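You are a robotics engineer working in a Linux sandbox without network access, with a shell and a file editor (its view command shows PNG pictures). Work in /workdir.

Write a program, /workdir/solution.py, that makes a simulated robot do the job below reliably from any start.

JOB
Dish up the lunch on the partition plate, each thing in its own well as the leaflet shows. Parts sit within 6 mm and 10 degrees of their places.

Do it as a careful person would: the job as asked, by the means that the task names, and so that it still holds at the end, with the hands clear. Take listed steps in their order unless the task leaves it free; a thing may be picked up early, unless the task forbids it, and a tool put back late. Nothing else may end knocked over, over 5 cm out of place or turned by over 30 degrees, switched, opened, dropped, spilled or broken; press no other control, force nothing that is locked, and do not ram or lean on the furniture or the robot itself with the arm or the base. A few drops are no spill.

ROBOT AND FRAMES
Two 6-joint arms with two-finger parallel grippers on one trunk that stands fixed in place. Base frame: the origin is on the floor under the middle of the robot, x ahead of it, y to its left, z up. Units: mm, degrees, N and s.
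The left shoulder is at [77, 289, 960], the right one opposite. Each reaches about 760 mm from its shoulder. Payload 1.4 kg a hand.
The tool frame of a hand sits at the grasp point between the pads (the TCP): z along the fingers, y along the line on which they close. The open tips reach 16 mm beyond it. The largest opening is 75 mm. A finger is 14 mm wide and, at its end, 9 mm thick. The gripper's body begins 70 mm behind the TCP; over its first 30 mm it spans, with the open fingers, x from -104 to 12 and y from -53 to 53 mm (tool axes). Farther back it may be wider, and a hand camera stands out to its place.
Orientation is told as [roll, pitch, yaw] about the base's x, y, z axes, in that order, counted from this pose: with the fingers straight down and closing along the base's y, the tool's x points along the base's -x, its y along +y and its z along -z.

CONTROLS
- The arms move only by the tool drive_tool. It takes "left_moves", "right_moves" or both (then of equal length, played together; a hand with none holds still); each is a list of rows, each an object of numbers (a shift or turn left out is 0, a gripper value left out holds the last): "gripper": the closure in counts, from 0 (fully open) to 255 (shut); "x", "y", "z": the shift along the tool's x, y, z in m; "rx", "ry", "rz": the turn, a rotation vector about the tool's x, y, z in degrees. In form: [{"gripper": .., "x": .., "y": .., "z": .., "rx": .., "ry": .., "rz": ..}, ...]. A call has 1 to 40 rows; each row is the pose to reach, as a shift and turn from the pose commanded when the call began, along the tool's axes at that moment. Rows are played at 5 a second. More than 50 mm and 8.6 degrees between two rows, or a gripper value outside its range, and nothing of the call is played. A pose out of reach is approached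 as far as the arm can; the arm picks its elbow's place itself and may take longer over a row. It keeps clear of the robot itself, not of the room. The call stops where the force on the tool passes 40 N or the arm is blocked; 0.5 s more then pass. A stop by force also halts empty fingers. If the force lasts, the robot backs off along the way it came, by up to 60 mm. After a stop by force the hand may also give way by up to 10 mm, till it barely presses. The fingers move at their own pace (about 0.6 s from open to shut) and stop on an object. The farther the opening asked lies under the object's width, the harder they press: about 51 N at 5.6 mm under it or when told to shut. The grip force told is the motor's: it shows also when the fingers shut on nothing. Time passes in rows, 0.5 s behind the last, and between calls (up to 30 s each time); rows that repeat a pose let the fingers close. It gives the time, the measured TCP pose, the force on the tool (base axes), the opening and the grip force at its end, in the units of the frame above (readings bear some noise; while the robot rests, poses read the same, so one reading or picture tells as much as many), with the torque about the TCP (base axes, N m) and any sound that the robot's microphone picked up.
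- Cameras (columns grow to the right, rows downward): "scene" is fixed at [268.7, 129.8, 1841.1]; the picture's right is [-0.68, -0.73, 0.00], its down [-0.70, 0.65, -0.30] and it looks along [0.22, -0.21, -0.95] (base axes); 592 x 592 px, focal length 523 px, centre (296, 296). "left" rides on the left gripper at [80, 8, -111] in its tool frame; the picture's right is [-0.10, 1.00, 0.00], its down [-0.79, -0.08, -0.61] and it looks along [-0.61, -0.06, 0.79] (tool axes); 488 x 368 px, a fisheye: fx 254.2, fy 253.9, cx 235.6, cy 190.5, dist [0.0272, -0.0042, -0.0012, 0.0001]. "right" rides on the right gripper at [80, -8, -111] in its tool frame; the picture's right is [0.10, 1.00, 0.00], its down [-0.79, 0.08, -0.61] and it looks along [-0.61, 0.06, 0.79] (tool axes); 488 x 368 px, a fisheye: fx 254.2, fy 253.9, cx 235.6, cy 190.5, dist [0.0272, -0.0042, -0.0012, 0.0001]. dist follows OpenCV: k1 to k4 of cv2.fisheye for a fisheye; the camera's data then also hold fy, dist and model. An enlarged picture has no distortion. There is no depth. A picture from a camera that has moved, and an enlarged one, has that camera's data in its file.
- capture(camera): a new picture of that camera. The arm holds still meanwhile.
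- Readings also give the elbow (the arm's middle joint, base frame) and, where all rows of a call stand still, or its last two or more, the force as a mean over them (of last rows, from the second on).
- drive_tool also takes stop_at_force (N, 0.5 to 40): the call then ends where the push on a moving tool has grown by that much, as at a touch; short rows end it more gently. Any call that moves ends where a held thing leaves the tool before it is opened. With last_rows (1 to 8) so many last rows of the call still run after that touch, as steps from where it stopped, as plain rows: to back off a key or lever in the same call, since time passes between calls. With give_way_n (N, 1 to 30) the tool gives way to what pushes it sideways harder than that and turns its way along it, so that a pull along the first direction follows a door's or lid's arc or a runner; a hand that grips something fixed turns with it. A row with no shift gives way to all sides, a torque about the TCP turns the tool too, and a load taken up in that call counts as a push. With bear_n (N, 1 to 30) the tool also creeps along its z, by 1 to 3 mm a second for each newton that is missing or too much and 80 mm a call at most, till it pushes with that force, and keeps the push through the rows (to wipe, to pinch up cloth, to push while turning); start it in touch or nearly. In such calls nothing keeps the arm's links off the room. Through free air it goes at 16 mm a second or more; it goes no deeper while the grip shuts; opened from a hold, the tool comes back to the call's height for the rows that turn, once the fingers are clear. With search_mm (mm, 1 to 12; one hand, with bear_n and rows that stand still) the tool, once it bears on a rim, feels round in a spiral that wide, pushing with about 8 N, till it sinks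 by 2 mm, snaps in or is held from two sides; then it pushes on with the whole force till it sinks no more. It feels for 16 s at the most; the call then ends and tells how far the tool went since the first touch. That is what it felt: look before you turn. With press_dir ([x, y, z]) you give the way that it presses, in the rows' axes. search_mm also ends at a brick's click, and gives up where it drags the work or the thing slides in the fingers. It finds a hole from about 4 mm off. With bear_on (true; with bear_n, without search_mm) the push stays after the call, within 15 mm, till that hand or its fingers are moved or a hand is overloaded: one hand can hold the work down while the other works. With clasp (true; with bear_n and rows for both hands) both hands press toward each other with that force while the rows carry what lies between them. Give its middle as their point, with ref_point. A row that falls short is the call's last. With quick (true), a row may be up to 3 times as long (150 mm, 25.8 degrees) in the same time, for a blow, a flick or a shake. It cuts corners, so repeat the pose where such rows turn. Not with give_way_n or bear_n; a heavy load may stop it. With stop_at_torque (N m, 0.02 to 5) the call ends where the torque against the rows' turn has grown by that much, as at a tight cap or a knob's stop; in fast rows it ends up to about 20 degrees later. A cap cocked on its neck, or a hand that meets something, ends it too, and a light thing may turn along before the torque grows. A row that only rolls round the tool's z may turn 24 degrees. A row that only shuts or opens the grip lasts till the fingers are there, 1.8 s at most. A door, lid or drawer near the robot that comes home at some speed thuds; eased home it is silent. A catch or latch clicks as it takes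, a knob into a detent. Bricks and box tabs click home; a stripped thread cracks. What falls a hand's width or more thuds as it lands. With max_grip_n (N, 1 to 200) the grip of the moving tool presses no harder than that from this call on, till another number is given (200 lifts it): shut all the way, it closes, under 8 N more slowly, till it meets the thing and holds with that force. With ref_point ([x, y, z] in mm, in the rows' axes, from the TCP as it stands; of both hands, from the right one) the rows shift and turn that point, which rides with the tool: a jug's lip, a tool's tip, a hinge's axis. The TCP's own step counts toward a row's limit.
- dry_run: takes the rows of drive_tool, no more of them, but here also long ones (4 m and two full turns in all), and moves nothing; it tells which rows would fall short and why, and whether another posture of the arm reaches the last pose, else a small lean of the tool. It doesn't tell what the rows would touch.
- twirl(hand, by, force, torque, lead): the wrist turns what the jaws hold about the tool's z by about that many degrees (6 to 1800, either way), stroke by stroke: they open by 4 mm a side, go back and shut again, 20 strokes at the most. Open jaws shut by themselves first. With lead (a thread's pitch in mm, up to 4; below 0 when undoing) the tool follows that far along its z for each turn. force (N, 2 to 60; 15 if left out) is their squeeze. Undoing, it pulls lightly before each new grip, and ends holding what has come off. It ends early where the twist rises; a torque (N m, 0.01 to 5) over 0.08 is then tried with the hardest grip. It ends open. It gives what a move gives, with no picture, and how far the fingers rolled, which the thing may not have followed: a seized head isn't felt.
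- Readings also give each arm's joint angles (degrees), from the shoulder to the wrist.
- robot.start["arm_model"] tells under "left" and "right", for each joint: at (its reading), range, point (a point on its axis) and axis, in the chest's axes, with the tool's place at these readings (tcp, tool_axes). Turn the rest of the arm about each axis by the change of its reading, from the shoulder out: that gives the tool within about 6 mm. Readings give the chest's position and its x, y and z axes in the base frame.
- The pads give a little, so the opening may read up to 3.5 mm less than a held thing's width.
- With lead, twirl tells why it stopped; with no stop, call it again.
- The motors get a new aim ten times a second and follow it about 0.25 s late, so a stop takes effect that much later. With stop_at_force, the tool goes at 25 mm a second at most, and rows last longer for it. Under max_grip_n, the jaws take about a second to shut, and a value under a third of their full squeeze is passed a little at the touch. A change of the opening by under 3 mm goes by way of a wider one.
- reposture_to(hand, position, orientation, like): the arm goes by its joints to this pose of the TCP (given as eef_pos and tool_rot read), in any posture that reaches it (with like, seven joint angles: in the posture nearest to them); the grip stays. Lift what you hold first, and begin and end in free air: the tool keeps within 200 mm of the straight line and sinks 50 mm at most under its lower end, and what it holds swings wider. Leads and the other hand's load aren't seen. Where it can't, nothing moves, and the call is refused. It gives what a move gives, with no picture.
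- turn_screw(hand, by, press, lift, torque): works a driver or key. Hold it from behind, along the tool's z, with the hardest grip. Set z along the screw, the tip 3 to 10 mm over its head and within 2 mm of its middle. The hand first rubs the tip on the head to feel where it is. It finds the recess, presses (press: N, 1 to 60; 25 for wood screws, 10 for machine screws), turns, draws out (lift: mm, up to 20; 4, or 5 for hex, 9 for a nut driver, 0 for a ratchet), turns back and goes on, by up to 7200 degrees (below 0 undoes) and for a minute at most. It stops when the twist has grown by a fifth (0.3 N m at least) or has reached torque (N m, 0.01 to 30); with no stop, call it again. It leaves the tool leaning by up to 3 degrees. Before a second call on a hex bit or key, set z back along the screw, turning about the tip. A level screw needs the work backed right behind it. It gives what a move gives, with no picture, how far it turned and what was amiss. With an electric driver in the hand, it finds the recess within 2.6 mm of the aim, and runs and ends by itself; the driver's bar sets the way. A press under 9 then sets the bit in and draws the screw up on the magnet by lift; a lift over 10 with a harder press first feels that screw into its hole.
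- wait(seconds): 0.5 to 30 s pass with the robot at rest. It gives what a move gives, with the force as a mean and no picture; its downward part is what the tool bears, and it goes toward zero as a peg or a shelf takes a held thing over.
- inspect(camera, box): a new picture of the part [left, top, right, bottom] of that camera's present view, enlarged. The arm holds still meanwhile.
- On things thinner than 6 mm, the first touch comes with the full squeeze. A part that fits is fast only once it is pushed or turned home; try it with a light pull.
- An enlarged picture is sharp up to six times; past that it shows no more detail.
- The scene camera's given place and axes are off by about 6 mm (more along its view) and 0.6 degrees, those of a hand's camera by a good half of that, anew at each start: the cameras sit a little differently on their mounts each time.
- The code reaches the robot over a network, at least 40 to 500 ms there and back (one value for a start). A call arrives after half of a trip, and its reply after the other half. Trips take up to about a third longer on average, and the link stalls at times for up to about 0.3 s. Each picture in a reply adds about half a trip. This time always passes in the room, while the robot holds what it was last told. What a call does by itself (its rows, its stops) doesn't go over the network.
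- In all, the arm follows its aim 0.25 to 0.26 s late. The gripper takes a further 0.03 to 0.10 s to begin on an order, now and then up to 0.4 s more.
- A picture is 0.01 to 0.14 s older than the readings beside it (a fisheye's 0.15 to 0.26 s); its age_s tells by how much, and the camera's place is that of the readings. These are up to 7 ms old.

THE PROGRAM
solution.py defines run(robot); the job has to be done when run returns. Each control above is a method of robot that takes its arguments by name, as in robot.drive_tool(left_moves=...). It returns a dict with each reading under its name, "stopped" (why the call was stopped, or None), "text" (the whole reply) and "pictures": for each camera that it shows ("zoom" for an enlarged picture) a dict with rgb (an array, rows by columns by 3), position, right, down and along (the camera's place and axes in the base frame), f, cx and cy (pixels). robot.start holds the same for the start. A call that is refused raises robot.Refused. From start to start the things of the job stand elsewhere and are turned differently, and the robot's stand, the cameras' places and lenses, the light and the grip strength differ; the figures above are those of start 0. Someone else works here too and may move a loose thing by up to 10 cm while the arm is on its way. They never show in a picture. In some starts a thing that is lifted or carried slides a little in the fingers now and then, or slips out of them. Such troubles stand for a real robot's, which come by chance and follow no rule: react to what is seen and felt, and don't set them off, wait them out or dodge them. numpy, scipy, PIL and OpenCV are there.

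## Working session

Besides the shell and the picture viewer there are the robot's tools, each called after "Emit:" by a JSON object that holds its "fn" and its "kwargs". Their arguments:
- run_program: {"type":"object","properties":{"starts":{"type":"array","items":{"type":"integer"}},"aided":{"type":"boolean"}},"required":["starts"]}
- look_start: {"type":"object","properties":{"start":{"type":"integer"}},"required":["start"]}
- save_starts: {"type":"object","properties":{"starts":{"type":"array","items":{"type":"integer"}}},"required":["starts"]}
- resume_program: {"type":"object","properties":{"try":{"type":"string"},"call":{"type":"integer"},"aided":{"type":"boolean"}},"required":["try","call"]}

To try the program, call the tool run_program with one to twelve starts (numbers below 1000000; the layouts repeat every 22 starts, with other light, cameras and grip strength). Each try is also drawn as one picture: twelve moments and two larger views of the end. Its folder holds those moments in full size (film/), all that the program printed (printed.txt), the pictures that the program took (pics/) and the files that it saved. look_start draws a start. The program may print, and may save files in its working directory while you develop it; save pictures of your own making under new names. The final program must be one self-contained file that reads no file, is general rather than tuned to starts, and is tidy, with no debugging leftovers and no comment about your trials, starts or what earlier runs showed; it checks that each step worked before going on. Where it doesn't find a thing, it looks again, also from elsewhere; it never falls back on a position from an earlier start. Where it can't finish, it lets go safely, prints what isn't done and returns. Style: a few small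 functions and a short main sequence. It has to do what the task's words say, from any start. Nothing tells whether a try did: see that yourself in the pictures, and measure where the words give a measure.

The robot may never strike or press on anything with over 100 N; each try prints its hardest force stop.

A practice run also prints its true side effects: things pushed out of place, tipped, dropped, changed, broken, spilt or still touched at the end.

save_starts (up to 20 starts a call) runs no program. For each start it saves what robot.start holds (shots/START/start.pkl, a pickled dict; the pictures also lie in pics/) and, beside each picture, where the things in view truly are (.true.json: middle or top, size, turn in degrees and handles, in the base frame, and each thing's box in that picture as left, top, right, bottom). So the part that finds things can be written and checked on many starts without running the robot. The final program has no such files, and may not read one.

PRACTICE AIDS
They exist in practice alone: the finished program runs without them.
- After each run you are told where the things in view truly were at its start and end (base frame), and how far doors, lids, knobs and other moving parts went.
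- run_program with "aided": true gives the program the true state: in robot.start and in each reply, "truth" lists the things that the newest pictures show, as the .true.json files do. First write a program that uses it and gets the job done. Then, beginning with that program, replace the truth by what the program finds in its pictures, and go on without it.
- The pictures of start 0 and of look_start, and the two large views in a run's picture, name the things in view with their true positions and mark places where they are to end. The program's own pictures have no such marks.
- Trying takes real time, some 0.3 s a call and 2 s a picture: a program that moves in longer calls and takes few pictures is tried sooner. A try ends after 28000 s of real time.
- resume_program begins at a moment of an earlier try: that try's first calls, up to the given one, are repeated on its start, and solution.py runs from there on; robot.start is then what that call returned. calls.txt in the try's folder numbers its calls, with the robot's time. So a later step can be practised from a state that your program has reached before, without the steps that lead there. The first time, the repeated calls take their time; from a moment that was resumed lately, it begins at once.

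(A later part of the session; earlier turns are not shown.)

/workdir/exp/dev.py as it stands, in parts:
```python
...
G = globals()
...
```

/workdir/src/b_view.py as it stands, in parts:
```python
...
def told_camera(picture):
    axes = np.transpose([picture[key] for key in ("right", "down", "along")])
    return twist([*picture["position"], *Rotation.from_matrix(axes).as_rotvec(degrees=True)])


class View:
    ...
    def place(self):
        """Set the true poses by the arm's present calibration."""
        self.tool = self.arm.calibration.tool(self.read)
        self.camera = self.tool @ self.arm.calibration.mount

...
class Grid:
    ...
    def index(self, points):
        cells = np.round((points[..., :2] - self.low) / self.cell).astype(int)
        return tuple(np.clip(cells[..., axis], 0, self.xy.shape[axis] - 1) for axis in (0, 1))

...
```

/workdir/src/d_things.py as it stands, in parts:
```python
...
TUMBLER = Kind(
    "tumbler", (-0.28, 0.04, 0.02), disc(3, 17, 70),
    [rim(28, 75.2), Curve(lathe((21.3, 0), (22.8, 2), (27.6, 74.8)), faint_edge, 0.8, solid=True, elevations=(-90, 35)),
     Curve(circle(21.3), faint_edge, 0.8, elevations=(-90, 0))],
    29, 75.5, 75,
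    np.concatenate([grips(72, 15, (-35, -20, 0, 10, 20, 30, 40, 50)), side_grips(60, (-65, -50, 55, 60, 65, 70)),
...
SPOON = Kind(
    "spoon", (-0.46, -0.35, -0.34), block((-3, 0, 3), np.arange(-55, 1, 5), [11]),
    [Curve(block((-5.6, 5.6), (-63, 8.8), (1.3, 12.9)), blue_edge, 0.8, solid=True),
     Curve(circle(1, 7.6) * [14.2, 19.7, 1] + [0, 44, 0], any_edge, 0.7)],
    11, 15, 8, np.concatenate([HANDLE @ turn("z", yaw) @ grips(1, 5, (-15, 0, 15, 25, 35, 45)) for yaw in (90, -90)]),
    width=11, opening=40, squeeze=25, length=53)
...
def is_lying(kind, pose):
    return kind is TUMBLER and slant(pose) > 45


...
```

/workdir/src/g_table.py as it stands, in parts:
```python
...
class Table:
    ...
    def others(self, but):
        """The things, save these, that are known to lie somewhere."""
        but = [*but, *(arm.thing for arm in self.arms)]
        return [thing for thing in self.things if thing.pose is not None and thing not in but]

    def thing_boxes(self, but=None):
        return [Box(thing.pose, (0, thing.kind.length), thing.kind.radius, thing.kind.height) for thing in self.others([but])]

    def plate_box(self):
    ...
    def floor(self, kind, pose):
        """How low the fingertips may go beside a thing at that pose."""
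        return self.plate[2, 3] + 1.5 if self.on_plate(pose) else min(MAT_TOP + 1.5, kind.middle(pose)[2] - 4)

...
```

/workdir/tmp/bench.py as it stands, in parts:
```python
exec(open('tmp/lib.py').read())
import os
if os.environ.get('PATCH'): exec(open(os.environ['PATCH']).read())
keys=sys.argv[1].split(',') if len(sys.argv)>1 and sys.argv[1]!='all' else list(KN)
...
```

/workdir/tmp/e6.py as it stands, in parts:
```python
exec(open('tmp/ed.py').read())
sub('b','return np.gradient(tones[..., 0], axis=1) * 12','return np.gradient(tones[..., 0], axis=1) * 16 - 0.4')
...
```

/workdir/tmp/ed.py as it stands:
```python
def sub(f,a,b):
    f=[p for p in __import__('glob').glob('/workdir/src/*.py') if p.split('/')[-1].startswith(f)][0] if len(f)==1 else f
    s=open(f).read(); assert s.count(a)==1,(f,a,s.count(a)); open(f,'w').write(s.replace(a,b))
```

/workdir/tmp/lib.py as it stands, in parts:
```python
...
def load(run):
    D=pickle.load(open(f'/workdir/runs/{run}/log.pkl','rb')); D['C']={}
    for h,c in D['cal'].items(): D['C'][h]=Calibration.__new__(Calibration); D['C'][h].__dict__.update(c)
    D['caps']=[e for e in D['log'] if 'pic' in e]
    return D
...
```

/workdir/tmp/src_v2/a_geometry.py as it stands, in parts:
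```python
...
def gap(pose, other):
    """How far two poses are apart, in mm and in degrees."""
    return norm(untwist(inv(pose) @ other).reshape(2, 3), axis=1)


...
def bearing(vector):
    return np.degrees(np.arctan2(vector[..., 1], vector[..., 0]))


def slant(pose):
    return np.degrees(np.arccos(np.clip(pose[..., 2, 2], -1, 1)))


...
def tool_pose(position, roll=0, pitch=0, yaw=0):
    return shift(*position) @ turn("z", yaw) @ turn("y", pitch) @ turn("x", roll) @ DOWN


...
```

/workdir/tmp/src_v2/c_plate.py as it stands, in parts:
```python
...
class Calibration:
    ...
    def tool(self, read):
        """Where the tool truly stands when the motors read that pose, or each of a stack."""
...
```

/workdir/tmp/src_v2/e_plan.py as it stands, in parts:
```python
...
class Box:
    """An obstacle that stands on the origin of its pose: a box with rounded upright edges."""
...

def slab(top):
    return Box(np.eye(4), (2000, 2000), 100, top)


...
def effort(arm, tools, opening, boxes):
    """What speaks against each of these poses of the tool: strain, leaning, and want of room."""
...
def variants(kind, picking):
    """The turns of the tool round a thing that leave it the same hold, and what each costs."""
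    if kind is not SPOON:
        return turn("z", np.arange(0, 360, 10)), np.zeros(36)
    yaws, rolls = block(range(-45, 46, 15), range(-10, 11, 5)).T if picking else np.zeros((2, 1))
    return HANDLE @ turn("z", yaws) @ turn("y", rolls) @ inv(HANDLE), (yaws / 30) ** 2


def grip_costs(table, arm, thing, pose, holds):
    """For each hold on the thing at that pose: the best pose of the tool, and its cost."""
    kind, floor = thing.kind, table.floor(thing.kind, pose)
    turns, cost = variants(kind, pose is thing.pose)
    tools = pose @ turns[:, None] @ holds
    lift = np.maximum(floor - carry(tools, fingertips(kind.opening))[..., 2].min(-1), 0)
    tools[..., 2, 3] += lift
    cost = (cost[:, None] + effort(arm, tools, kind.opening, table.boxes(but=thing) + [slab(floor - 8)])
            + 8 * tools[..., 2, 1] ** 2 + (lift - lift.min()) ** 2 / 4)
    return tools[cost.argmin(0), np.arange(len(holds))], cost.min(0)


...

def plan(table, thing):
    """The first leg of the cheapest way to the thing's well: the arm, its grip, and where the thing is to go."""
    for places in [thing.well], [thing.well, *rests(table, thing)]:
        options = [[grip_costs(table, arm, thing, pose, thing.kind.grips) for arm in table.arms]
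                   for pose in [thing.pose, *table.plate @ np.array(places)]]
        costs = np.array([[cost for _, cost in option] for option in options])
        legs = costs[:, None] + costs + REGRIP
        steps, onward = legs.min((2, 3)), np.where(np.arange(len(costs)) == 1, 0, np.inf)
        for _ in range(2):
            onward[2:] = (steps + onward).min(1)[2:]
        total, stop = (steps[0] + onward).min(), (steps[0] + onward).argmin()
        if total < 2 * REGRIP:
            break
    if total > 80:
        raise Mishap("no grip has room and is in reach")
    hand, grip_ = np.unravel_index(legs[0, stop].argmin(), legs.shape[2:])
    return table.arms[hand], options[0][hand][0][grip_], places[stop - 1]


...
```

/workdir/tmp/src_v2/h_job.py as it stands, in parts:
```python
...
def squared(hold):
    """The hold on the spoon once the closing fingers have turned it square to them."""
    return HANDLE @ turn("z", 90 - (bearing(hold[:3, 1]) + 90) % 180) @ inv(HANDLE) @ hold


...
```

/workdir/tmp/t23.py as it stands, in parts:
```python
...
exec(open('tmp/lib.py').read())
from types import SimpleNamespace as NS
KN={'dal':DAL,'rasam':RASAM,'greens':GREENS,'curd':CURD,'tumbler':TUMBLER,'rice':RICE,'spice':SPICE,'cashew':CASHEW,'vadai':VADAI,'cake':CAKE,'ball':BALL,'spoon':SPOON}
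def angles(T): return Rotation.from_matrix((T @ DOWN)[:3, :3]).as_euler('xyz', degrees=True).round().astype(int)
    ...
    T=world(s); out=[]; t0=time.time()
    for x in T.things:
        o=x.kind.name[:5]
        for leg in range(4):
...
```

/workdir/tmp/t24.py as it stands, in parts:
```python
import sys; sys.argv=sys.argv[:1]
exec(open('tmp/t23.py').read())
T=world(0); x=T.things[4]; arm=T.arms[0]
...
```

```bash
cd /workdir; export OMP_NUM_THREADS=1; cat > tmp/e7.py <<'EOF'
exec(open('tmp/ed.py').read())
sub('e','''    kind, floor = thing.kind, table.floor(thing.kind, pose)
    turns, cost = variants(kind, pose is thing.pose)
''','''    kind, floor, picking = thing.kind, table.floor(thing.kind, pose), pose is thing.pose
    boxes = table.boxes(but=thing) + [slab(floor - 8)] + ([] if picking else table.boxes_to_come(before=thing))
    turns, cost = variants(kind, picking)
''')
sub('e','''    cost = (cost[:, None] + effort(arm, tools, kind.opening, table.boxes(but=thing) + [slab(floor - 8)])
            + 8 * tools[..., 2, 1] ** 2 + (lift - lift.min()) ** 2 / 4)
''','''    cost = cost[:, None] + effort(arm, tools, kind.opening, boxes) + 8 * tools[..., 2, 1] ** 2 + (lift - lift.min()) ** 2 / 4
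''')
sub('e','''def plan(table, thing):''','''def plan(table, thing, early):''')
sub('e','''        total, stop = (steps[0] + onward).min(), (steps[0] + onward).argmin()
''','''        onward[1] += 1000 * early
        total, stop = (steps[0] + onward).min(), (steps[0] + onward).argmin()
''')
sub('e','''the arm, its grip, and where the thing is to go."""''','''the arm, its grip, and where the thing is to go.

    If it is too early for the well, that leg ends at a rest.
    """''')
sub('g','''        return [Box(thing.pose, (0, thing.kind.length), thing.kind.radius, thing.kind.height) for thing in self.others([but])]
''','''        return [thing_box(thing.kind, thing.pose) for thing in self.others([but])]

    def boxes_to_come(self, before):
        """The things still to be served ahead of that one, in their wells."""
        ahead = self.things[:self.things.index(before)]
        return [thing_box(thing.kind, self.plate @ thing.well) for thing in ahead if not thing.placed]
''')
sub('e','''def slab(top):''','''def thing_box(kind, pose):
    return Box(pose, (0, kind.length), kind.radius, kind.height)


def slab(top):''')
s=open('tmp/t23.py').read()
a=s.index("    for x in T.things:\n        o=")
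s=s[:a]+'''    todo=[(x,True) for x in T.things if is_lying(x.kind,x.pose)]+[(x,False) for x in T.things[:int(os.environ.get('N',15))]]
    for x,early in todo:
        o=x.kind.name[:5]
        for leg in range(4):
            try: arm,tool,place=plan(T,x,early)
            except Mishap as m: o+=' FAIL'; break
            hold=inv(x.pose)@tool; B=T.boxes(but=x); c0=effort(arm,tool[None],x.kind.opening,B)[0]
            (t2,),(c,)=grip_costs(T,arm,x,T.plate@place,(squared(hold) if x.kind is SPOON else hold)[None])
            if c0+c>7 or place is not x.well or leg or x.kind is TUMBLER: o+=f" {arm.hand[0]}{angles(tool)}{c0:.0f}>{angles(t2)}{c:.0f}"+(f" y{bearing(place[:3,2]):.0f}" if slant(place)>45 else '')
            x.pose=T.plate@place
            if place is x.well or early: break
        if not early: x.pose=T.plate@x.well; x.placed=True
        if len(o)>5: out.append(o)
    print(s,'%.0fs'%(time.time()-t0),'\\n    '.join(out))
'''
open('tmp/t23.py','w').write(s.replace('from types','import os\nfrom types'))
EOF
python3 tmp/e7.py; N=5 python3 tmp/t23.py 0 2 3 5 6 10 18 19
```

```text
0 4s tumbl l[ 17 -54 -13]18>[  0 -55 -90]1 y-90
    curd  l[  0   0 -93]0>[ 0  0 70]0 r[  0 -50 -20]0>[  0 -50  50]1
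    tumbl r[  0  31 -90]1>[  0 -55  50]0
2 3s tumbl l[  0 -46  -6]1>[  0 -46 -75]0 y-75
    tumbl r[  0  26 -75]0>[  0 -60 -50]0
3 3s tumbl l[  0 -44  11]11>[   0  -44 -105]1 y-105
    tumbl r[  0 -51  75]1>[  0  35 140]0
5 3s tumbl l[  0 -46  21]0>[  0 -46 -90]0 y-90
    tumbl r[  0 -51  90]1>[  0  35 -80]0
6 3s tumbl l[  0 -46   3]0>[  0 -46 -75]0 y-75
    tumbl r[  0 -51 105]1>[  0  35 -90]0
10 3s tumbl l[ 15 -48 -52]3>[  0 -49 -75]0 y-75
    tumbl r[  0  31 -75]1>[  0 -55  60]0
18 3s tumbl l[  0 -46  -2]0>[   0  -46 -105]1 y-105
    tumbl l[   0   26 -105]0>[  0 -60 -50]0
19 3s tumbl l[  0 -46  12]0>[  0 -46 -60]0 y-60
    tumbl r[  0 -51 120]1>[  0  35 -90]0
```

```bash
cd /workdir; export OMP_NUM_THREADS=1; cat > tmp/t52.py <<'EOF'
exec(open('tmp/lib.py').read())
from collections import Counter
for run in '013_start8','013_start10':
    D=load(run); L=D['log']; G=[]; C=Counter(); rows=Counter()
    for i,e in enumerate(L):
        st=e['stage'].split('/')[1] if e['stage'] else ''
        C[st,'pic' in e]+=1
        if 'kw' in e: rows[st]+=len([v for k,v in e['kw'].items() if k.endswith('moves')][0])
        if 'pic' in e and 'kw' in L[i-1]:
            h=e['hand']; r=L[i-1]['r']; a=tool_pose(r[h+'_eef_pos'],*r[h+'_tool_rot']); m=inv(D['C'][h].told_mount); b=told_camera(e['pic'])@m
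            c=told_camera(L[i+1]['pic'])@m if i+1<len(L) and 'pic' in L[i+1] else None
            G.append((st,gap(a,b)[0],np.nan if c is None else gap(b,c)[0]))
    for st in 'survey','locate','pick','put':
        g=np.array([x[1:] for x in G if x[0]==st]); print(run,st,len(g),np.percentile(g[:,0],[25,50,75,95]),np.nanpercentile(g[:,1],[50,95]))
    print(dict(C),dict(rows))
EOF
python3 tmp/t52.py; sed -n 100,112p runs/013_start8/calls.txt | cut -c1-200
```

```text
013_start8 survey 34 [0.34 0.43 0.63 1.19] [0. 0.]
013_start8 locate 93 [0.41 0.61 1.01 1.47] [0. 0.]
013_start8 pick 58 [0.36 0.6  0.91 1.49] [0.   0.34]
013_start8 put 58 [0.35 0.54 0.94 1.86] [0.01 0.33]
{('survey', False): 38, ('survey', True): 36, ('locate', False): 110, ('locate', True): 107, ('pick', False): 242, ('pick', True): 68, ('put', False): 182, ('put', True): 64, ('recover', False): 5, ('recover', True): 4, ('inspect', False): 5, ('inspect', True): 4, ('', False): 1} {'survey': 575, 'locate': 2435, 'pick': 1232, 'put': 1639, 'recover': 78, 'inspect': 82, '': 21}
013_start10 survey 36 [0.35 0.5  0.84 1.53] [0.05 0.11]
013_start10 locate 98 [0.58 1.07 1.45 1.76] [0.  0.1]
013_start10 pick 34 [0.41 0.71 1.49 2.06] [0.1  0.41]
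013_start10 put 37 [0.48 0.59 0.86 1.71] [0.01 0.02]
{('survey', False): 40, ('survey', True): 40, ('locate', False): 113, ('locate', True): 140, ('pick', False): 143, ('pick', True): 45, ('put', False): 116, ('put', True): 41, ('recover', False): 18, ('recover', True): 18, ('inspect', False): 5, ('inspect', True): 4, ('', False): 1} {'survey': 677, 'locate': 3050, 'pick': 813, 'put': 1075, 'recover': 450, 'inspect': 88, '': 27}
100 227.2 s drive_tool
101 229.0 s drive_tool
102 237.9 s drive_tool
103 238.7 s drive_tool
104 238.7 s capture
105 244.6 s drive_tool
106 244.7 s capture
107 251.2 s drive_tool
108 251.3 s capture
109 256.5 s drive_tool
110 256.6 s capture
111 262.0 s drive_tool
112 262.1 s capture
```

```bash
cd /workdir && ls && wc -l src/*.py && cat build.sh && cat src/h_job.py
```

```text
brief.sh
build.sh
exp
pics
runs
shots
show.sh
solution.py
src
start0
tmp
  151 src/a_geometry.py
  244 src/b_view.py
  122 src/c_plate.py
  269 src/d_things.py
  166 src/e_plan.py
  121 src/f_arm.py
  230 src/g_table.py
  161 src/h_job.py
 1464 total
#!/bin/sh
# ./build.sh        -> final solution.py ;  ./build.sh dev [extra.py] -> with logging
cd /workdir; cat src/*.py > solution.py
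if [ "$1" = dev ]; then cat exp/dev.py $2 >> solution.py; fi
python3 -c "import ast;ast.parse(open('solution.py').read())" && wc -l solution.py


# ---------------------------------------------------------------- picking and placing

def backed(tool, distance):
    """The tool moved up by that much, in the plane between its fingers."""
    way = UP - tool[2, 1] * tool[:3, 1]
    return shift(*way * distance / way[2]) @ tool


def clear_of(thing, tool):
    """The tool moved up till its fingertips are over the thing."""
    return backed(tool, carry(thing.pose, thing.kind.body())[:, 2].max() - tool[2, 3] + 32)


def squared(hold):
    """The hold on the spoon once the closing fingers have turned it square to them."""
    return HANDLE @ turn("z", 90 - (bearing(hold[:3, 1]) + 90) % 180) @ inv(HANDLE) @ hold


def check_hold(arm, view):
    """See how the held thing sits between the fingers."""
    kind, guess = arm.thing.kind, view.tool @ inv(arm.hold)
    if abs(arm.opening - kind.width) > 0.2 * kind.width + 3:
        raise Mishap("the fingers do not hold it")
    leeway = [3, 3, 2, 3, 0.01, 4] if kind is SPOON else [3, 3, 3, 4, 4, 0.01]
    found = fit_widely([view], guess, kind.curves, leeway, PLAIN, 8)
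    hold = inv(found.pose) @ view.tool
    if found.score > SURE and gap(hold, arm.hold)[0] < 14:
        arm.thing.pose, arm.hold = found.pose, hold
    elif kind is RICE:
        raise Mishap("it is not seen in the fingers")


def aim(table, arm, thing, tool):
    """Come over the thing and correct the grip by a last look."""
    kind = thing.kind
    view = table.view_from(arm, clear_of(thing, tool))
    leeway = [4, 4, 1.2, 0.3, 0.3, 2 if kind is SPOON else 0.01]
    found = fit_widely([view], thing.pose, kind.curves, [2, 4, 4, 3, 0.3, 0.01] if is_lying(kind, thing.pose) else leeway, PLAIN, 4)
    if found.score < 0.45 or gap(found.pose, thing.pose)[0] > 12:
        raise Mishap("it is not where it was")
    tool, thing.pose = found.pose @ inv(thing.pose) @ tool, found.pose
    return tool


def pick(table, arm, thing, tool):
    kind, tool = thing.kind, aim(table, arm, thing, tool)
    arm.set_fingers(kind.opening)
    arm.settle(backed(clear_of(thing, tool), -6))
    arm.reach(backed(tool, 5), stop_at_force=25)
    arm.lower(tool)
    arm.set_fingers(0, kind.squeeze)
    before, hold = thing.pose, inv(thing.pose) @ arm.tool()
    arm.thing, arm.hold, arm.origin = thing, squared(hold) if kind is SPOON else hold, arm.tool()
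    arm.reach(backed(arm.tool(), 25))
    view = arm.view()
    try:
        check_hold(arm, view)
    except Mishap:
        if fit([view], before, kind.curves, [3, 3, 1, 1, 1, 1]).score > SURE:
            arm.thing, thing.pose = None, before
        raise


def put(table, arm, place):
    """Set the held thing down at that place of the plate's frame."""
    thing = arm.thing
    for _ in range(4):
        (tool,), (cost,) = grip_costs(table, arm, thing, table.plate @ place, arm.hold[None])
        if cost > 80:
            raise Mishap("its place is out of reach with this grip")
        target = inv(table.plate) @ tool @ inv(arm.hold)
        table.travel(arm, shift(z=50) @ tool)
        for rise in 16, 4:
            view = arm.view()
            check_hold(arm, view)
            if not table.refit_plate([view]) and rise == 16:
                raise Mishap("the plate is not where it was")
            goal = table.plate @ target @ arm.hold
            if (gap(goal, tool) > (12, 10)).any():
                break
            arm.reach(shift(z=rise) @ goal, stop_at_force=25)
        else:
            arm.lower(goal)
            let_go(arm)
            thing.pose = table.plate @ place
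            return
    raise Mishap("it does not keep still in the fingers")


def let_go(arm):
    thing, arm.thing = arm.thing, None
    arm.set_fingers(thing.kind.opening)
    arm.reach(clear_of(thing, arm.tool()))


def put_back(table, arm):
    """Set the held thing down where it came from, or where it touches on the way down."""
    table.travel(arm, backed(arm.origin, 30))
    with suppress(Mishap):
        arm.reach(arm.origin, stop_at_force=15)
    if arm.thing:
        let_go(arm)


def recover(table):
    """After a mishap: empty the hand, back off upward, and make sure of the plate."""
    arm = table.working
    for _ in range(3):
        with suppress(Mishap):
            if arm.thing:
                put_back(table, arm)
            if arm.tool()[2, 3] < 850:
                arm.reach(backed(arm.tool(), 30))
            return table.move_plate(level(table.find_plate(arm)[1]))
    if arm.thing:
        let_go(arm)


def serve(table, thing):
    """Bring one thing to its well, till it is seen to sit there."""
    if thing.under:
        if not thing.under.placed:
            return
        thing.well[:2, 3] = (thing.under.well + inv(table.plate) @ thing.under.pose)[:2, 3] / 2
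    for _ in range(9):
        try:
            if not table.locate(thing):
                return
            thing.placed = table.in_place(thing)
            if thing.placed:
                return
            arm, tool, place = plan(table, thing)
            pick(table, arm, thing, tool)
            put(table, arm, place)
        except Mishap as mishap:
            print(f"{thing.kind.name}: {mishap}")
            recover(table)


def serve_all(table):
    for thing in table.things:
        if not thing.placed:
            serve(table, thing)


def run(robot):
    table = Table(robot)
    try:
        table.survey()
        serve_all(table)
        table.inspect()
        serve_all(table)
        for arm in table.arms:
            table.park(arm)
    except Mishap as mishap:
        print(f"Stopped: {mishap}")
    for thing in table.things:
        if not thing.placed:
            print(f"Not done: the {thing.kind.name} is not seen in its well.")
```

```bash
cd /workdir && cat src/g_table.py
```

```text
# ---------------------------------------------------------------- keeping track of the table

FAINT, SURE, PLAIN = 0.25, 0.55, 0.75  # scores of a thing that is seen


class Table:
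    """What is known of the plate, the things and the furniture, and the arms that work among them."""

    def __init__(self, robot):
        self.arms, self.things = [Arm(robot, hand) for hand in SHOULDERS], lunch()
        self.plate = self.mat = None
        self.working = self.arms[0]
        self.furniture = [slab(835)]

    def others(self, but):
        """The things, save these, that are known to lie somewhere."""
        but = [*but, *(arm.thing for arm in self.arms)]
        return [thing for thing in self.things if thing.pose is not None and thing not in but]

    def thing_boxes(self, but=None):
        return [thing_box(thing.kind, thing.pose) for thing in self.others([but])]

    def boxes_to_come(self, before):
        """The things still to be served ahead of that one, in their wells."""
        ahead = self.things[:self.things.index(before)]
        return [thing_box(thing.kind, self.plate @ thing.well) for thing in ahead if not thing.placed]

    def plate_box(self):
        return Box(self.plate @ shift(z=-106.5), PLATE_HALF - 18, 18, 100)

    def boxes(self, but=None):
        return self.thing_boxes(but) + self.furniture + ROBOT + ([] if self.plate is None else [self.plate_box()])

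    def on_plate(self, pose):
        return self.plate_box().distance(np.array([[*pose[:2, 3], TABLE_TOP]]))[0] < 0

    def floor(self, kind, pose):
        """How low the fingertips may go beside a thing at that pose."""
        return self.plate[2, 3] + 1.5 if self.on_plate(pose) else min(MAT_TOP + 1.5, kind.middle(pose)[2] - 4)

    def in_place(self, thing):
        off = inv(self.plate @ thing.well) @ thing.pose
        aside, raised = norm(thing.kind.middle(off)[:2]), thing.kind.middle(off)[2] - thing.kind.height / 2
        turned = bearing(off[:3, 0]) if thing.kind is SPOON else 0
        return norm([aside / (4 if thing.under else 5.5), raised / 9, slant(off) / 13, turned / 9]) < 1

    # -- moving about

    def park(self, arm):
        pose = tool_pose((250, arm.side * 390, 960))
        if gap(arm.tool(), pose)[0] > 60:
            arm.travel(pose, self.boxes())

    def travel(self, arm, goal, opening=None):
        for other in self.arms:
            if other is not arm:
                self.park(other)
        self.working = arm
        arm.travel(goal, self.boxes(), opening)

    def view_from(self, arm, pose):
        self.travel(arm, pose, OPEN)
        return arm.view()

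    def look_at(self, point, spins=(-40, 40)):
        """Views of a point from several sides, by the arm at work unless the other sees much better."""
        point = np.minimum(point, [np.inf, np.inf, 795])
        options = {arm: [viewpoint(arm, point, spin, self.boxes()) for spin in spins] for arm in self.arms}
        arm = min(options, key=lambda arm: np.mean([cost for _, cost in options[arm]]) - 0.8 * (arm is self.working))
        return [self.view_from(arm, pose) for pose, _ in options[arm]]

    def sweep(self, offset=0):
        """Views of all the table. Each offset gives other viewpoints."""
        x, y = min(self.plate[0, 3], 460), self.plate[1, 3]
        rows = [(x - 125, 930, 5), (x - 10, 930, 0), (x + 100, 930, -15), (x + 190, 900, -38)]
        spots = [(*row, 370) for row in rows] + [(*row, 150) for row in rows[::-1]]
        return [self.view_from(arm, tool_pose((ahead, y + arm.side * (aside + offset), z), 0, pitch, arm.side * offset))
                for arm in self.arms[::-1] for ahead, z, pitch, aside in spots]

    # -- the plate

    def move_plate(self, pose):
        for thing in self.things:
            if thing.placed:
                thing.pose = pose @ inv(self.plate) @ thing.pose
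        self.plate = pose

    def refit_plate(self, views):
        """Correct the plate's pose by these views. Tells whether they let it be where it was."""
        found = fit([view.without(self.things) for view in views], self.plate, PLATE_CURVES, [10, 10, 5, 0.3, 0.3, 2])
        if found.score > 0.45 and found.count > 60:
            self.move_plate(found.pose)
        return found.score > 0.3 or found.count < 100

    def find_plate(self, arm):
        """Look from one place after another till the plate is in sight. Gives the view and the plate's pose in it."""
        for x, y in (380, 60), (420, 160), (330, 120), (440, 0), (400, 260):
            view = self.view_from(arm, tool_pose((x, arm.side * y, 930), 0, -10, -arm.side * 10))
            found = self.plate is not None and fit_plate(view.without(self.things), self.plate) or search_plate(view)
            if found:
                return view, found.pose
        raise Mishap("the plate is not in sight")

    def calibrate(self, arm):
        """See the plate from many postures, to learn how the arm and its camera truly stand."""
        view, pose = self.find_plate(arm)
        arm.sightings.append(sight(view, pose))
        plate, views = calibrate([arm], level(pose)), [view]
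        ahead = shift(*plate[:3, 3]) @ turn("z", bearing(plate[:3, 3] - SHOULDERS[arm.hand]))
        for x, y, z, tilt, yaw in ((-40, 0, 110, 0, 70), (-60, 60, 100, 15, 35), (-30, 0, 110, 0, 0), (-40, 0, 110, 0, -70),
                                   (-60, -60, 100, 15, -35), (20, 0, 90, 40, 0), (-100, 0, 130, 25, 0)):
            view = self.view_from(arm, ahead @ tool_pose((x, y, z), 0, -tilt, yaw))
            if found := fit_plate(view, plate):
                views.append(view)
                arm.sightings.append(sight(view, found.pose))
                plate = calibrate([arm], plate)
        for view in views:
            view.place()
        arm.white[:] = steel_colour(views, plate)
        self.plate = plate

    # -- the things

    def survey(self):
        """Calibrate the arms, and find the plate, the furniture and all the things."""
        for arm in self.arms:
            self.calibrate(arm)
        self.plate = calibrate(self.arms, self.plate)
        views = self.sweep()
        for view in views:
            if found := fit_plate(view, self.plate, 1):
                view.arm.sightings.append(sight(view, found.pose))
        self.plate = calibrate(self.arms, self.plate)
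        for view in views:
            view.place()
        scan = Scan(views, Grid((150, -650), (930, 760)))
        self.mat = find_mat(scan)
        self.furniture = [slab(TABLE_TOP), find_leaflet(scan, self.mat), *find_basin(scan)]
        self.search(views, self.things, FAINT)
        for thing in self.things:
            if thing.score < PLAIN:
                self.locate(thing, views)

    def finds(self, views, wanted, around=None):
        """Pairs of fit and kind, the best first, for these things anywhere on the table or round a point."""
        low, high = self.mat.pose[:2, 3] - self.mat.half - 70, self.mat.pose[:2, 3] + self.mat.half + (200, 70)
        if around is not None:
            low, high = np.maximum(low, around[:2] - 230), np.minimum(high, around[:2] + 230)
        scan = Scan(views, Grid(low, np.maximum(high, low + 60)))
        points = np.insert(scan.grid.xy, 2, PLATE_TOP + 1, axis=-1)
        room = np.all([box.distance(points) > 10 for box in self.furniture + ROBOT], axis=0)
        plate = self.plate_box().distance(points - 25 * UP) < 0
        finds = [(examine(views, kind, guess), kind) for kind in dict.fromkeys(thing.kind for thing in wanted)
                 for guess in scan.guesses(kind, [room & ~plate, plate])]
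        return sorted(finds, key=lambda find: -find[0].score)

    def is_free(self, kind, pose, but):
        return not any(overlap(kind, pose, other) for other in self.others(but))

    def search(self, views, wanted, least, around=None):
        """Set the poses of those of the things that are found with that score. Gives the rest."""
        wanted = list(wanted)
        for found, kind in self.finds(views, wanted, around) if wanted else ():
            thing = next((thing for thing in wanted if thing.kind is kind), None)
            if thing and found.score > least and self.is_free(kind, found.pose, wanted):
                thing.pose, thing.score = found.pose, found.score
                wanted.remove(thing)
        return wanted

    def reexamine(self, views, thing):
        """The fit of a thing where it was last seen. Most likely it still sits as it was set down."""
        kind, views = thing.kind, best_views(views, thing.kind, thing.pose)
        fits = [examine(views, kind, thing.pose)]
        if views and thing.seat is not None and abs(slant(fits[0].pose) - slant(thing.seat)) < 40:
            for one in filter(None, (thing, thing.under)):
                fits.append(fit([view.without([one.under]) for view in views], self.plate @ one.seat, kind.curves,
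                                [8, 8, 0.3, 0.01, 0.01, 10]))
                fits[-1].score *= 1.2 * colour_match(views, kind, fits[-1].pose)
        return max(fits, key=lambda found: found.score)

    def update(self, views, thing):
        """Find the thing and its neighbours anew in these views. Tells whether the thing was seen."""
        around, unsure = thing.middle(), []
        if self.on_plate(thing.pose):
            self.refit_plate(views)
        near = [other for other in self.others([thing]) if not other.placed and norm(other.middle() - around) < 170]
        for other in thing, *near:
            found = self.reexamine(views, other)
            if found.score > SURE and self.is_free(other.kind, found.pose, [other]):
                other.pose, other.score = found.pose, found.score
            elif other is thing or found.count > 40 and found.score < FAINT:
                unsure.append(other)
        return thing not in self.search(views, unsure, SURE, around)

    def confirm(self, thing):
        """Look closely at where the thing is thought to be, and follow it if it is near there."""
        for spins in (-40, 40), (70, 0, -70), (-40, 40):
            before = thing.middle()
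            if self.update(self.look_at(before, spins), thing) and norm((thing.middle() - before)[:2]) < 25:
                return True
        thing.pose = None
        return False

    def locate(self, thing, views=None):
        """Find the thing where it was last seen, or else anywhere on the table. Tells whether it was found."""
        if thing.pose is not None and self.confirm(thing):
            return True
        for offset in 0, 30, -30:
            finds = [found for found, kind in self.finds(views or self.sweep(offset), [thing])
                     if found.score > 0.1 and self.is_free(kind, found.pose, [thing])]
            for found in finds[:3]:
                thing.pose = found.pose
                if self.confirm(thing):
                    return True
            views = None
        return False

    def inspect(self):
        """Look over the whole plate, and unmark the things that no longer seem to be in their wells."""
        corners = carry(self.plate, np.array([[60, 90, 15], [-70, 90, 15], [-70, -90, 15], [60, -90, 15]]))
        views = [view for corner in corners for view in self.look_at(corner, (0,))]
        hidden = [thing.under for thing in self.things if thing.placed]
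        for thing in self.things:
            if thing.placed and thing not in hidden:
                best = best_views(views, thing.kind, thing.pose, 1) or views
                self.refit_plate(best)
                found = self.reexamine(best, thing)
                thing.placed = found.score > SURE and self.in_place(replace(thing, pose=found.pose))
```

```bash
cd /workdir && cat src/a_geometry.py src/b_view.py
```

```text
"""Dish up the lunch on the partition plate, in the order and the wells that the leaflet shows.

The hand cameras find the plate and the things, and the plate serves to calibrate both arms.
Each thing is then looked at, moved by the best-suited hand and grip, and looked at again.
Lengths are in mm and angles in degrees; a pose is a 4 x 4 matrix in the base frame.
"""
from contextlib import suppress
from copy import copy
from dataclasses import dataclass, replace
from itertools import product

import cv2
import numpy as np
from numpy.linalg import inv, norm
from scipy import ndimage
from scipy.optimize import least_squares
from scipy.spatial.transform import Rotation


class Mishap(Exception):
    """A step did not go as meant."""


# ---------------------------------------------------------------- geometry

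def shift(x=0.0, y=0.0, z=0.0):
    pose = np.eye(4)
    pose[:3, 3] = x, y, z
    return pose


def twist(step):
    """The pose(s) given by a shift and a rotation vector."""
    step = np.asarray(step, float)
    pose = np.tile(np.eye(4), step.shape[:-1] + (1, 1))
    turns = Rotation.from_rotvec(step[..., 3:].reshape(-1, 3), degrees=True)
    pose[..., :3, :3] = turns.as_matrix().reshape(step.shape[:-1] + (3, 3))
    pose[..., :3, 3] = step[..., :3]
    return pose


def untwist(pose):
    return np.r_[pose[:3, 3], Rotation.from_matrix(pose[:3, :3]).as_rotvec(degrees=True)]


def gap(pose, other):
    """How far two poses are apart, in mm and in degrees."""
    return norm(untwist(inv(pose) @ other).reshape(2, 3), axis=1)


def turn(axis, degrees):
    """The turn(s) about the axis 'x', 'y' or 'z'."""
    return twist(np.multiply.outer(degrees, np.eye(6)[3 + "xyz".index(axis)]))


def carry(pose, points):
    """Points given in the frame of the pose(s), told in the frame outside."""
    return points @ np.swapaxes(pose[..., :3, :3], -1, -2) + pose[..., None, :3, 3]


def bearing(vector):
    return np.degrees(np.arctan2(vector[..., 1], vector[..., 0]))


def slant(pose):
    return np.degrees(np.arccos(np.clip(pose[..., 2, 2], -1, 1)))


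def wrap(degrees):
    return (degrees + 180) % 360 - 180


def circle(radius, z=0.0, x=0.0, y=0.0, count=32):
    angles = np.linspace(0, 2 * np.pi, count, endpoint=False)
    return np.c_[x + radius * np.cos(angles), y + radius * np.sin(angles), np.full(count, z)]


def lathe(*profile):
    """Points on a round body, from pairs of radius and height."""
    return np.vstack([circle(radius, z) for radius, z in profile])


def block(*ranges):
    return np.array(list(product(*ranges)), float)


# ---------------------------------------------------------------- the arms' build

SHOULDERS = {"left": np.array([60.0, 300, 960]), "right": np.array([60.0, -300, 960])}
SHOULDER_OUT, UPPER_ARM, FOREARM, WRIST_LINK = 20.0, 264.0, 252.3, 73.9
WRIST = np.array([-44, 0, -166.4])  # in the tool frame
ELBOW_CRANK = 13.76
DOWN = np.diag([-1.0, 1, -1, 1])
UP = np.array([0.0, 0, 1])
OPEN = 75.0


def tool_pose(position, roll=0, pitch=0, yaw=0):
    return shift(*position) @ turn("z", yaw) @ turn("y", pitch) @ turn("x", roll) @ DOWN


class Posture:
    """The arm's joints for one pose of the tool or a stack of them."""

    def __init__(self, hand, tool):
        self.fingers, back = tool[..., :3, 2], -tool[..., :3, 0]
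        self.wrist = tool[..., :3, :3] @ WRIST + tool[..., :3, 3]
        arm = self.wrist - SHOULDERS[hand]
        self.out = arm * [1, 1, 0] / norm(arm[..., :2], axis=-1, keepdims=True)
        self.side = np.cross(UP, self.out)
        lean = np.arctan2(np.sum(self.fingers * self.out, -1), -self.fingers[..., 2])
        self.hinge = self.out * np.cos(lean)[..., None] + UP * np.sin(lean)[..., None]
        self.shoulder = SHOULDERS[hand] + SHOULDER_OUT * self.out
        self.forearm_end = self.wrist + WRIST_LINK * np.cross(self.hinge, self.side)
        span = self.forearm_end - self.shoulder
        self.stretch = norm(span, axis=-1)
        bend = np.arccos(np.clip((self.stretch ** 2 - UPPER_ARM ** 2 - FOREARM ** 2) / (2 * UPPER_ARM * FOREARM), -1, 1))
        rise = (np.arctan2(np.sum(span * self.out, -1), span[..., 2])
                - np.arctan2(FOREARM * np.sin(bend), UPPER_ARM + FOREARM * np.cos(bend)))
        self.elbow = self.shoulder + UPPER_ARM * (self.out * np.sin(rise)[..., None] + UP * np.cos(rise)[..., None])
        self.bend = np.degrees(bend)
        self.pitch = 180 - np.degrees(rise + bend + lean) - ELBOW_CRANK
        self.sway = np.degrees(np.arcsin(np.sum(self.fingers * self.side, -1)))
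        self.roll = np.degrees(np.arctan2(-np.sum(np.cross(self.hinge, back) * self.fingers, -1),
                                          np.sum(self.hinge * back, -1)))

    def strain(self):
        """0 at ease, 1 at the edge of what the arm does safely."""
        stretched = np.clip((self.stretch - 440) / 40, 0, 1)
        return np.max([(self.stretch - 470) / 36, (abs(self.pitch) - 74 + 12 * stretched) / 10,
                       (abs(self.sway) - 60) / 20, (abs(self.roll) - 100) / 14, (self.bend - 140) / 15,
                       0 * stretched], axis=0)

    def axes(self):
        """For each joint, a point on its axis and the direction of that."""
        return [(self.shoulder - SHOULDER_OUT * self.out, UP + 0 * self.out), (self.shoulder, self.side),
                (self.elbow, self.side), (self.forearm_end, self.side), (self.wrist, self.hinge), (self.wrist, self.fingers)]

    def loads(self):
        """The torque of the arm's own weight on each joint, in N m."""
        masses = [(0, self.shoulder), (1.5, (self.shoulder + self.elbow) / 2), (1.0, (self.elbow + self.forearm_end) / 2),
                  (0.5, self.forearm_end), (0.4, self.wrist), (0.7, self.wrist + 76 * self.fingers)]
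        return [-9.81e-3 * np.sum(sum(kg * (at - point) for kg, at in masses[joint:]) @ np.cross(np.eye(3), UP) * axis, -1)
                for joint, (point, axis) in enumerate(self.axes())]


def finger(opening, side):
    """The corners of one finger in the tool frame."""
    sections = [(16, -5.5, 2.7), (0, -18.5, 6), (-32, -44, 21), (-47, -69, 24), (-70, -96, 25)]
    return np.array([(x, side * (opening / 2 + y), z) for z, rear, thick in sections
                     for x, y in ((6, 0), (6, thick), (rear, 0), (rear, 2.7))], float)


# ---------------------------------------------------------------- pictures

TONES = np.array([[1 / 3, 1, 0], [1 / 3, -1, 1], [1 / 3, 0, -1]], np.float32)  # brightness, red-green, green-blue


def told_camera(picture):
    axes = np.transpose([picture[key] for key in ("right", "down", "along")])
    return twist([*picture["position"], *Rotation.from_matrix(axes).as_rotvec(degrees=True)])


class View:
    """A picture of a hand camera, with the poses that the camera and the tool truly had."""

    def __init__(self, picture, arm):
        self.lens, self.arm, self.read, self.white = picture, arm, arm.read, arm.white
        self.place()
        self.light = cv2.GaussianBlur(picture["rgb"].astype(np.float32) + 15, (0, 0), 0.7)
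        self.free = np.zeros(self.light.shape[:2], np.uint8)
        cv2.circle(self.free, (int(picture["cx"]), int(picture["cy"])), 268, 1, -1)
        for part in finger(arm.opening, 1), finger(arm.opening, -1), block((-20, 9), (-50, 50), (-72, -100)):
            self.hide(carry(self.tool, part), 5)
        self.free[[0, -1]] = self.free[:, [0, -1]] = 0

    def place(self):
        """Set the true poses by the arm's present calibration."""
        self.tool = self.arm.calibration.tool(self.read)
        self.camera = self.tool @ self.arm.calibration.mount

    def hide(self, points, margin):
        hull = cv2.convexHull(self.pixels(points).astype(np.int32))
        cv2.fillConvexPoly(self.free, hull, 0)
        cv2.polylines(self.free, [hull], True, 0, 2 * margin + 1)

    def without(self, things):
        """The view with those of the things blanked out that lie near."""
        view = copy(self)
        view.free = self.free.copy()
        for thing in things:
            if thing and thing.pose is not None and norm(thing.middle() - self.camera[:3, 3]) < 450:
                view.hide(carry(thing.pose, thing.kind.body()), 1)
        return view

    def pixels(self, points):
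        seen = (points - self.camera[:3, 3]) @ self.camera[:3, :3]
        off_axis = np.hypot(seen[..., 0], seen[..., 1]) + 1e-9
        angle = np.arctan2(off_axis, seen[..., 2])
        scale = angle * np.polyval([*self.lens["dist"][::-1], 1], np.minimum(angle, 1.3) ** 2) / off_axis
        return (seen[..., :2] * scale[..., None] * (self.lens["f"], self.lens["fy"])
                + (self.lens["cx"] - 0.5, self.lens["cy"] - 0.5))

    def tones(self, points):
        """The colours, against the plate's steel, of those of the points that are in sight."""
        light, free = self.sample(self.pixels(points)[None])
        return np.log(light[free]) @ TONES - self.white

    def sample(self, pixels):
        """The colours at a sheet of pixels, and whether the hand leaves them in sight."""
        pixels = pixels.astype(np.float32)
        return (cv2.remap(self.light, pixels, None, cv2.INTER_LINEAR, borderMode=cv2.BORDER_REPLICATE),
                cv2.remap(self.free, pixels, None, cv2.INTER_NEAREST) > 0)


def sharpness(ray):
    """How finely a camera at the end of that ray shows a level patch: 1 from 200 mm straight above."""
    return np.maximum(ray[..., 2], 0) * 200 ** 2 / norm(ray, axis=-1) ** 3


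class Grid:
    """A level patch of the room, cut into square cells."""

    def __init__(self, low, high, cell=3.0):
        self.low, self.cell = np.array(low, float), cell
        self.xy = np.stack(np.meshgrid(*(np.arange(a, b, cell) for a, b in zip(low, high)), indexing="ij"), -1)

    def window(self, middle, reach):
        return tuple(slice(a, b + 1) for a, b in zip(self.index(middle - reach), self.index(middle + reach)))

    def seen(self, view, z, cells=...):
        """The picture as from straight above, for things at that height, and how sharp it is there."""
        points = np.insert(self.xy[cells], 2, z, axis=-1)
        light, free = view.sample(view.pixels(points))
        ray = view.camera[:3, 3] - points
        return cv2.transform(np.log(light), TONES.T) - view.white, free * sharpness(ray)

    def kernel(self, radius):
        """Offsets from a middle cell, as complex numbers."""
        steps = np.arange(-int(radius / self.cell), int(radius / self.cell) + 1) * self.cell
        return steps[:, None] + 1j * steps

    def index(self, points):
        cells = np.round((points[..., :2] - self.low) / self.cell).astype(int)
        return tuple(np.clip(cells[..., axis], 0, self.xy.shape[axis] - 1) for axis in (0, 1))

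    def peaks(self, score, spacing, count):
        """The places of the best local maxima."""
        top = (score == ndimage.maximum_filter(score, int(2 * spacing / self.cell) + 1)) & (score > 0)
        return self.xy[top][np.argsort(-score[top])[:count]]


def correlate(image, kernel):
    return cv2.filter2D(image.astype(np.float32), -1, kernel.astype(np.float32), borderType=cv2.BORDER_CONSTANT)


def ring_score(grid, tone, free, radius):
    """How well edges run round each cell at that radius (up to 1), and the share of the ring in sight."""
    slope = np.gradient(tone, axis=0) + 1j * np.gradient(tone, axis=1)
    free = cv2.erode(free.astype(np.uint8), np.ones((3, 3)))
    edges = free * (slope ** 2).sum(-1) / ((abs(slope) ** 2).sum(-1) + 0.025 ** 2)
    offsets = grid.kernel(radius + 6)
    ring = np.exp(-0.5 * ((abs(offsets) - radius) / 2) ** 2)
    ring /= ring.sum()
    facing = ring * np.exp(2j * np.angle(offsets))
    share = correlate(free, ring)
    return (correlate(edges.real, facing.real) + correlate(edges.imag, facing.imag)) / np.maximum(share, 0.6), share


# ---------------------------------------------------------------- fitting shapes to edges

def hollow_edge(tones):
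    """The plate's wells are darker than its top."""
    return np.gradient(tones[..., 0] - tones[..., 1] / 3, axis=1) * 30


def any_edge(tones):
    return norm(np.gradient(tones, axis=1) * [0.5, 1, 1], axis=-1) * 22


def dark_edge(tones):
    return np.gradient(tones[..., 0], axis=1) * 16 - 0.4


def colour_edge(tones):
    return norm(np.gradient(tones[..., 1:], axis=1), axis=-1) * 22


def faint_edge(tones):
    """Steel against steel."""
    return 2.5 * any_edge(tones)


def blue_edge(tones):
    return np.gradient(tones[..., 1] + tones[..., 2], axis=1) * 12


def bright_line(tones):
    """A steel rim."""
    light = np.pad(tones[..., 0] - tones[..., 1] / 2 - tones[..., 2] / 2, ((0, 0), (4, 4)), "edge")
    return (light[:, 4:-4] - (light[:, :-8] + light[:, 8:]) / 2) * 5


@dataclass
class Curve:
    """A flat loop on a body or, if solid, the silhouette of a convex cloud of points."""
    points: np.ndarray
    response: callable
    clarity: float = 1.0  # the share of it that a good picture shows as an edge
    solid: bool = False
    elevations: tuple = (-90, 90)  # from which it shows, in the body's frame

    def shows(self, view, pose):
        eye = (inv(pose) @ view.camera)[:3, 3] - self.points.mean(0)
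        return self.elevations[0] <= np.degrees(np.arcsin(eye[2] / norm(eye))) <= self.elevations[1]

    def trace(self, view, pose):
        """Points along the curve as this view shows it, and the way that it runs there."""
        points = self.points
        if self.solid:
            pixels = view.pixels(carry(pose, points)).astype(np.float32)
            corners = points[cv2.convexHull(pixels, clockwise=True, returnPoints=False)[:, 0]]
            corners = np.vstack([corners, corners[:1]])
            run = np.r_[0, np.cumsum(norm(np.diff(view.pixels(carry(pose, corners)), axis=0), axis=1))]
            marks = np.linspace(0, run[-1], 48, endpoint=False)
            points = np.stack([np.interp(marks, run, column) for column in corners.T], 1)
        return points, np.roll(points, -1, 0) - np.roll(points, 1, 0)


def match_edges(view, pose, curves, reach, drift=0.0):
    """For points on the curves: the nearest clear edge across them, within `reach` pixels."""
    steps = np.arange(-reach - 2, reach + 2.1, 0.5)
    found = [np.zeros((0, 8))]
    for curve in (curve for curve in curves if curve.shows(view, pose)):
        points, ways = curve.trace(view, pose)
        pixels = view.pixels(carry(pose, points))
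        along = view.pixels(carry(pose, points + ways / 100)) - pixels
        across = np.c_[-along[:, 1], along[:, 0]] / (norm(along, axis=1, keepdims=True) + 1e-9)
        light, free = view.sample(drift + pixels[:, None] + steps[:, None] * across[:, None])
        response = curve.response(light / light.mean(1, keepdims=True) @ TONES)
        clear = np.clip(response, 0, None)
        best = (clear / (clear + 1) * np.exp(-0.5 * (steps / reach) ** 2))[:, 2:-2].argmax(1) + 2
        rows = np.arange(len(points))
        for _ in range(2):
            uphill = np.argmax([response[rows, best + k] for k in (-1, 0, 1)], axis=0) - 1
            best = np.clip(best + uphill, 1, len(steps) - 2)
        before, peak, after = (response[rows, best + k] for k in (-1, 0, 1))
        offset = steps[best] + 0.25 * np.clip((after - before) / np.maximum(2 * peak - before - after, 1e-6), -2, 2)
        matches = np.c_[points, across, offset, np.clip(peak, 0, 1), np.full(len(rows), curve.clarity)]
        found.append(matches[free[:, len(steps) // 2]])
    found = np.vstack(found)
    return found[:, :3], found[:, 3:5], *found[:, 5:].T


@dataclass
class Fit:
    pose: np.ndarray
    score: float  # near 1 if the edges are as clear as they should be
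    count: int  # of the points in sight


def fit(views, start, curves, leeway, reaches=(8, 6, 4, 3, 2, 2)):
    """Shift and turn a body onto its edges, with that leeway along and about the base's axes.

    Several views may each drift by a few pixels to agree.
    """
    pose, nudges, drifts = start, twist(np.eye(6) * 0.01), np.zeros(2 * len(views))
    stiffness = np.diag(4.0 / np.square(np.r_[leeway, drifts + (2.5 if len(views) > 1 else 0.01)]))
    axes = np.kron(np.eye(2), start[:3, :3])
    stiffness[:6, :6] = axes.T @ stiffness[:6, :6] @ axes
    for reach in reaches:
        matches = []
        for view, drift, own in zip(views, drifts.reshape(-1, 2), np.eye(len(views))):
            points, across, *match = match_edges(view, pose, curves, reach, drift)
            moved = view.pixels(carry(pose @ nudges, points)) - view.pixels(carry(pose, points))
            matches.append((np.c_[(moved * across).sum(-1).T * 100, np.kron(own, across)], *match))
        slopes, offsets, weights, expected = map(np.concatenate, zip(*matches))
        pull, step = stiffness @ np.r_[untwist(inv(pose) @ start), -drifts], np.zeros(len(stiffness))
        for width in reach, reach / 3, reach / 5:
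            trust = slopes.T * weights / (1 + ((offsets - slopes @ step) / width) ** 2)
            step = np.linalg.solve(trust @ slopes + stiffness, trust @ offsets + pull)
        pose, drifts = pose @ twist(step[:6]), drifts + step[6:]
    met = weights @ np.exp(-0.5 * ((offsets - slopes @ step) / 0.8) ** 2)
    return Fit(pose, met / max(expected.sum(), 16) * np.exp(-np.mean(drifts ** 2) / 50), len(offsets))


def fit_widely(views, guess, curves, leeway, enough, tries, reaches=(8, 6, 4, 3, 2, 2)):
    """The best of the fits from the guess and from starts round it, tried till one scores enough."""
    fits = []
    for step in np.random.default_rng(0).normal(size=(tries, 6)) * leeway * np.arange(tries).clip(0, 1)[:, None]:
        start = guess @ twist(step @ np.kron(np.eye(2), guess[:3, :3]))
        fits.append(fit(views, start, curves, 2 * np.array(leeway), reaches))
        if fits[-1].score > enough:
            break
    return max(fits, key=lambda found: found.score)
```

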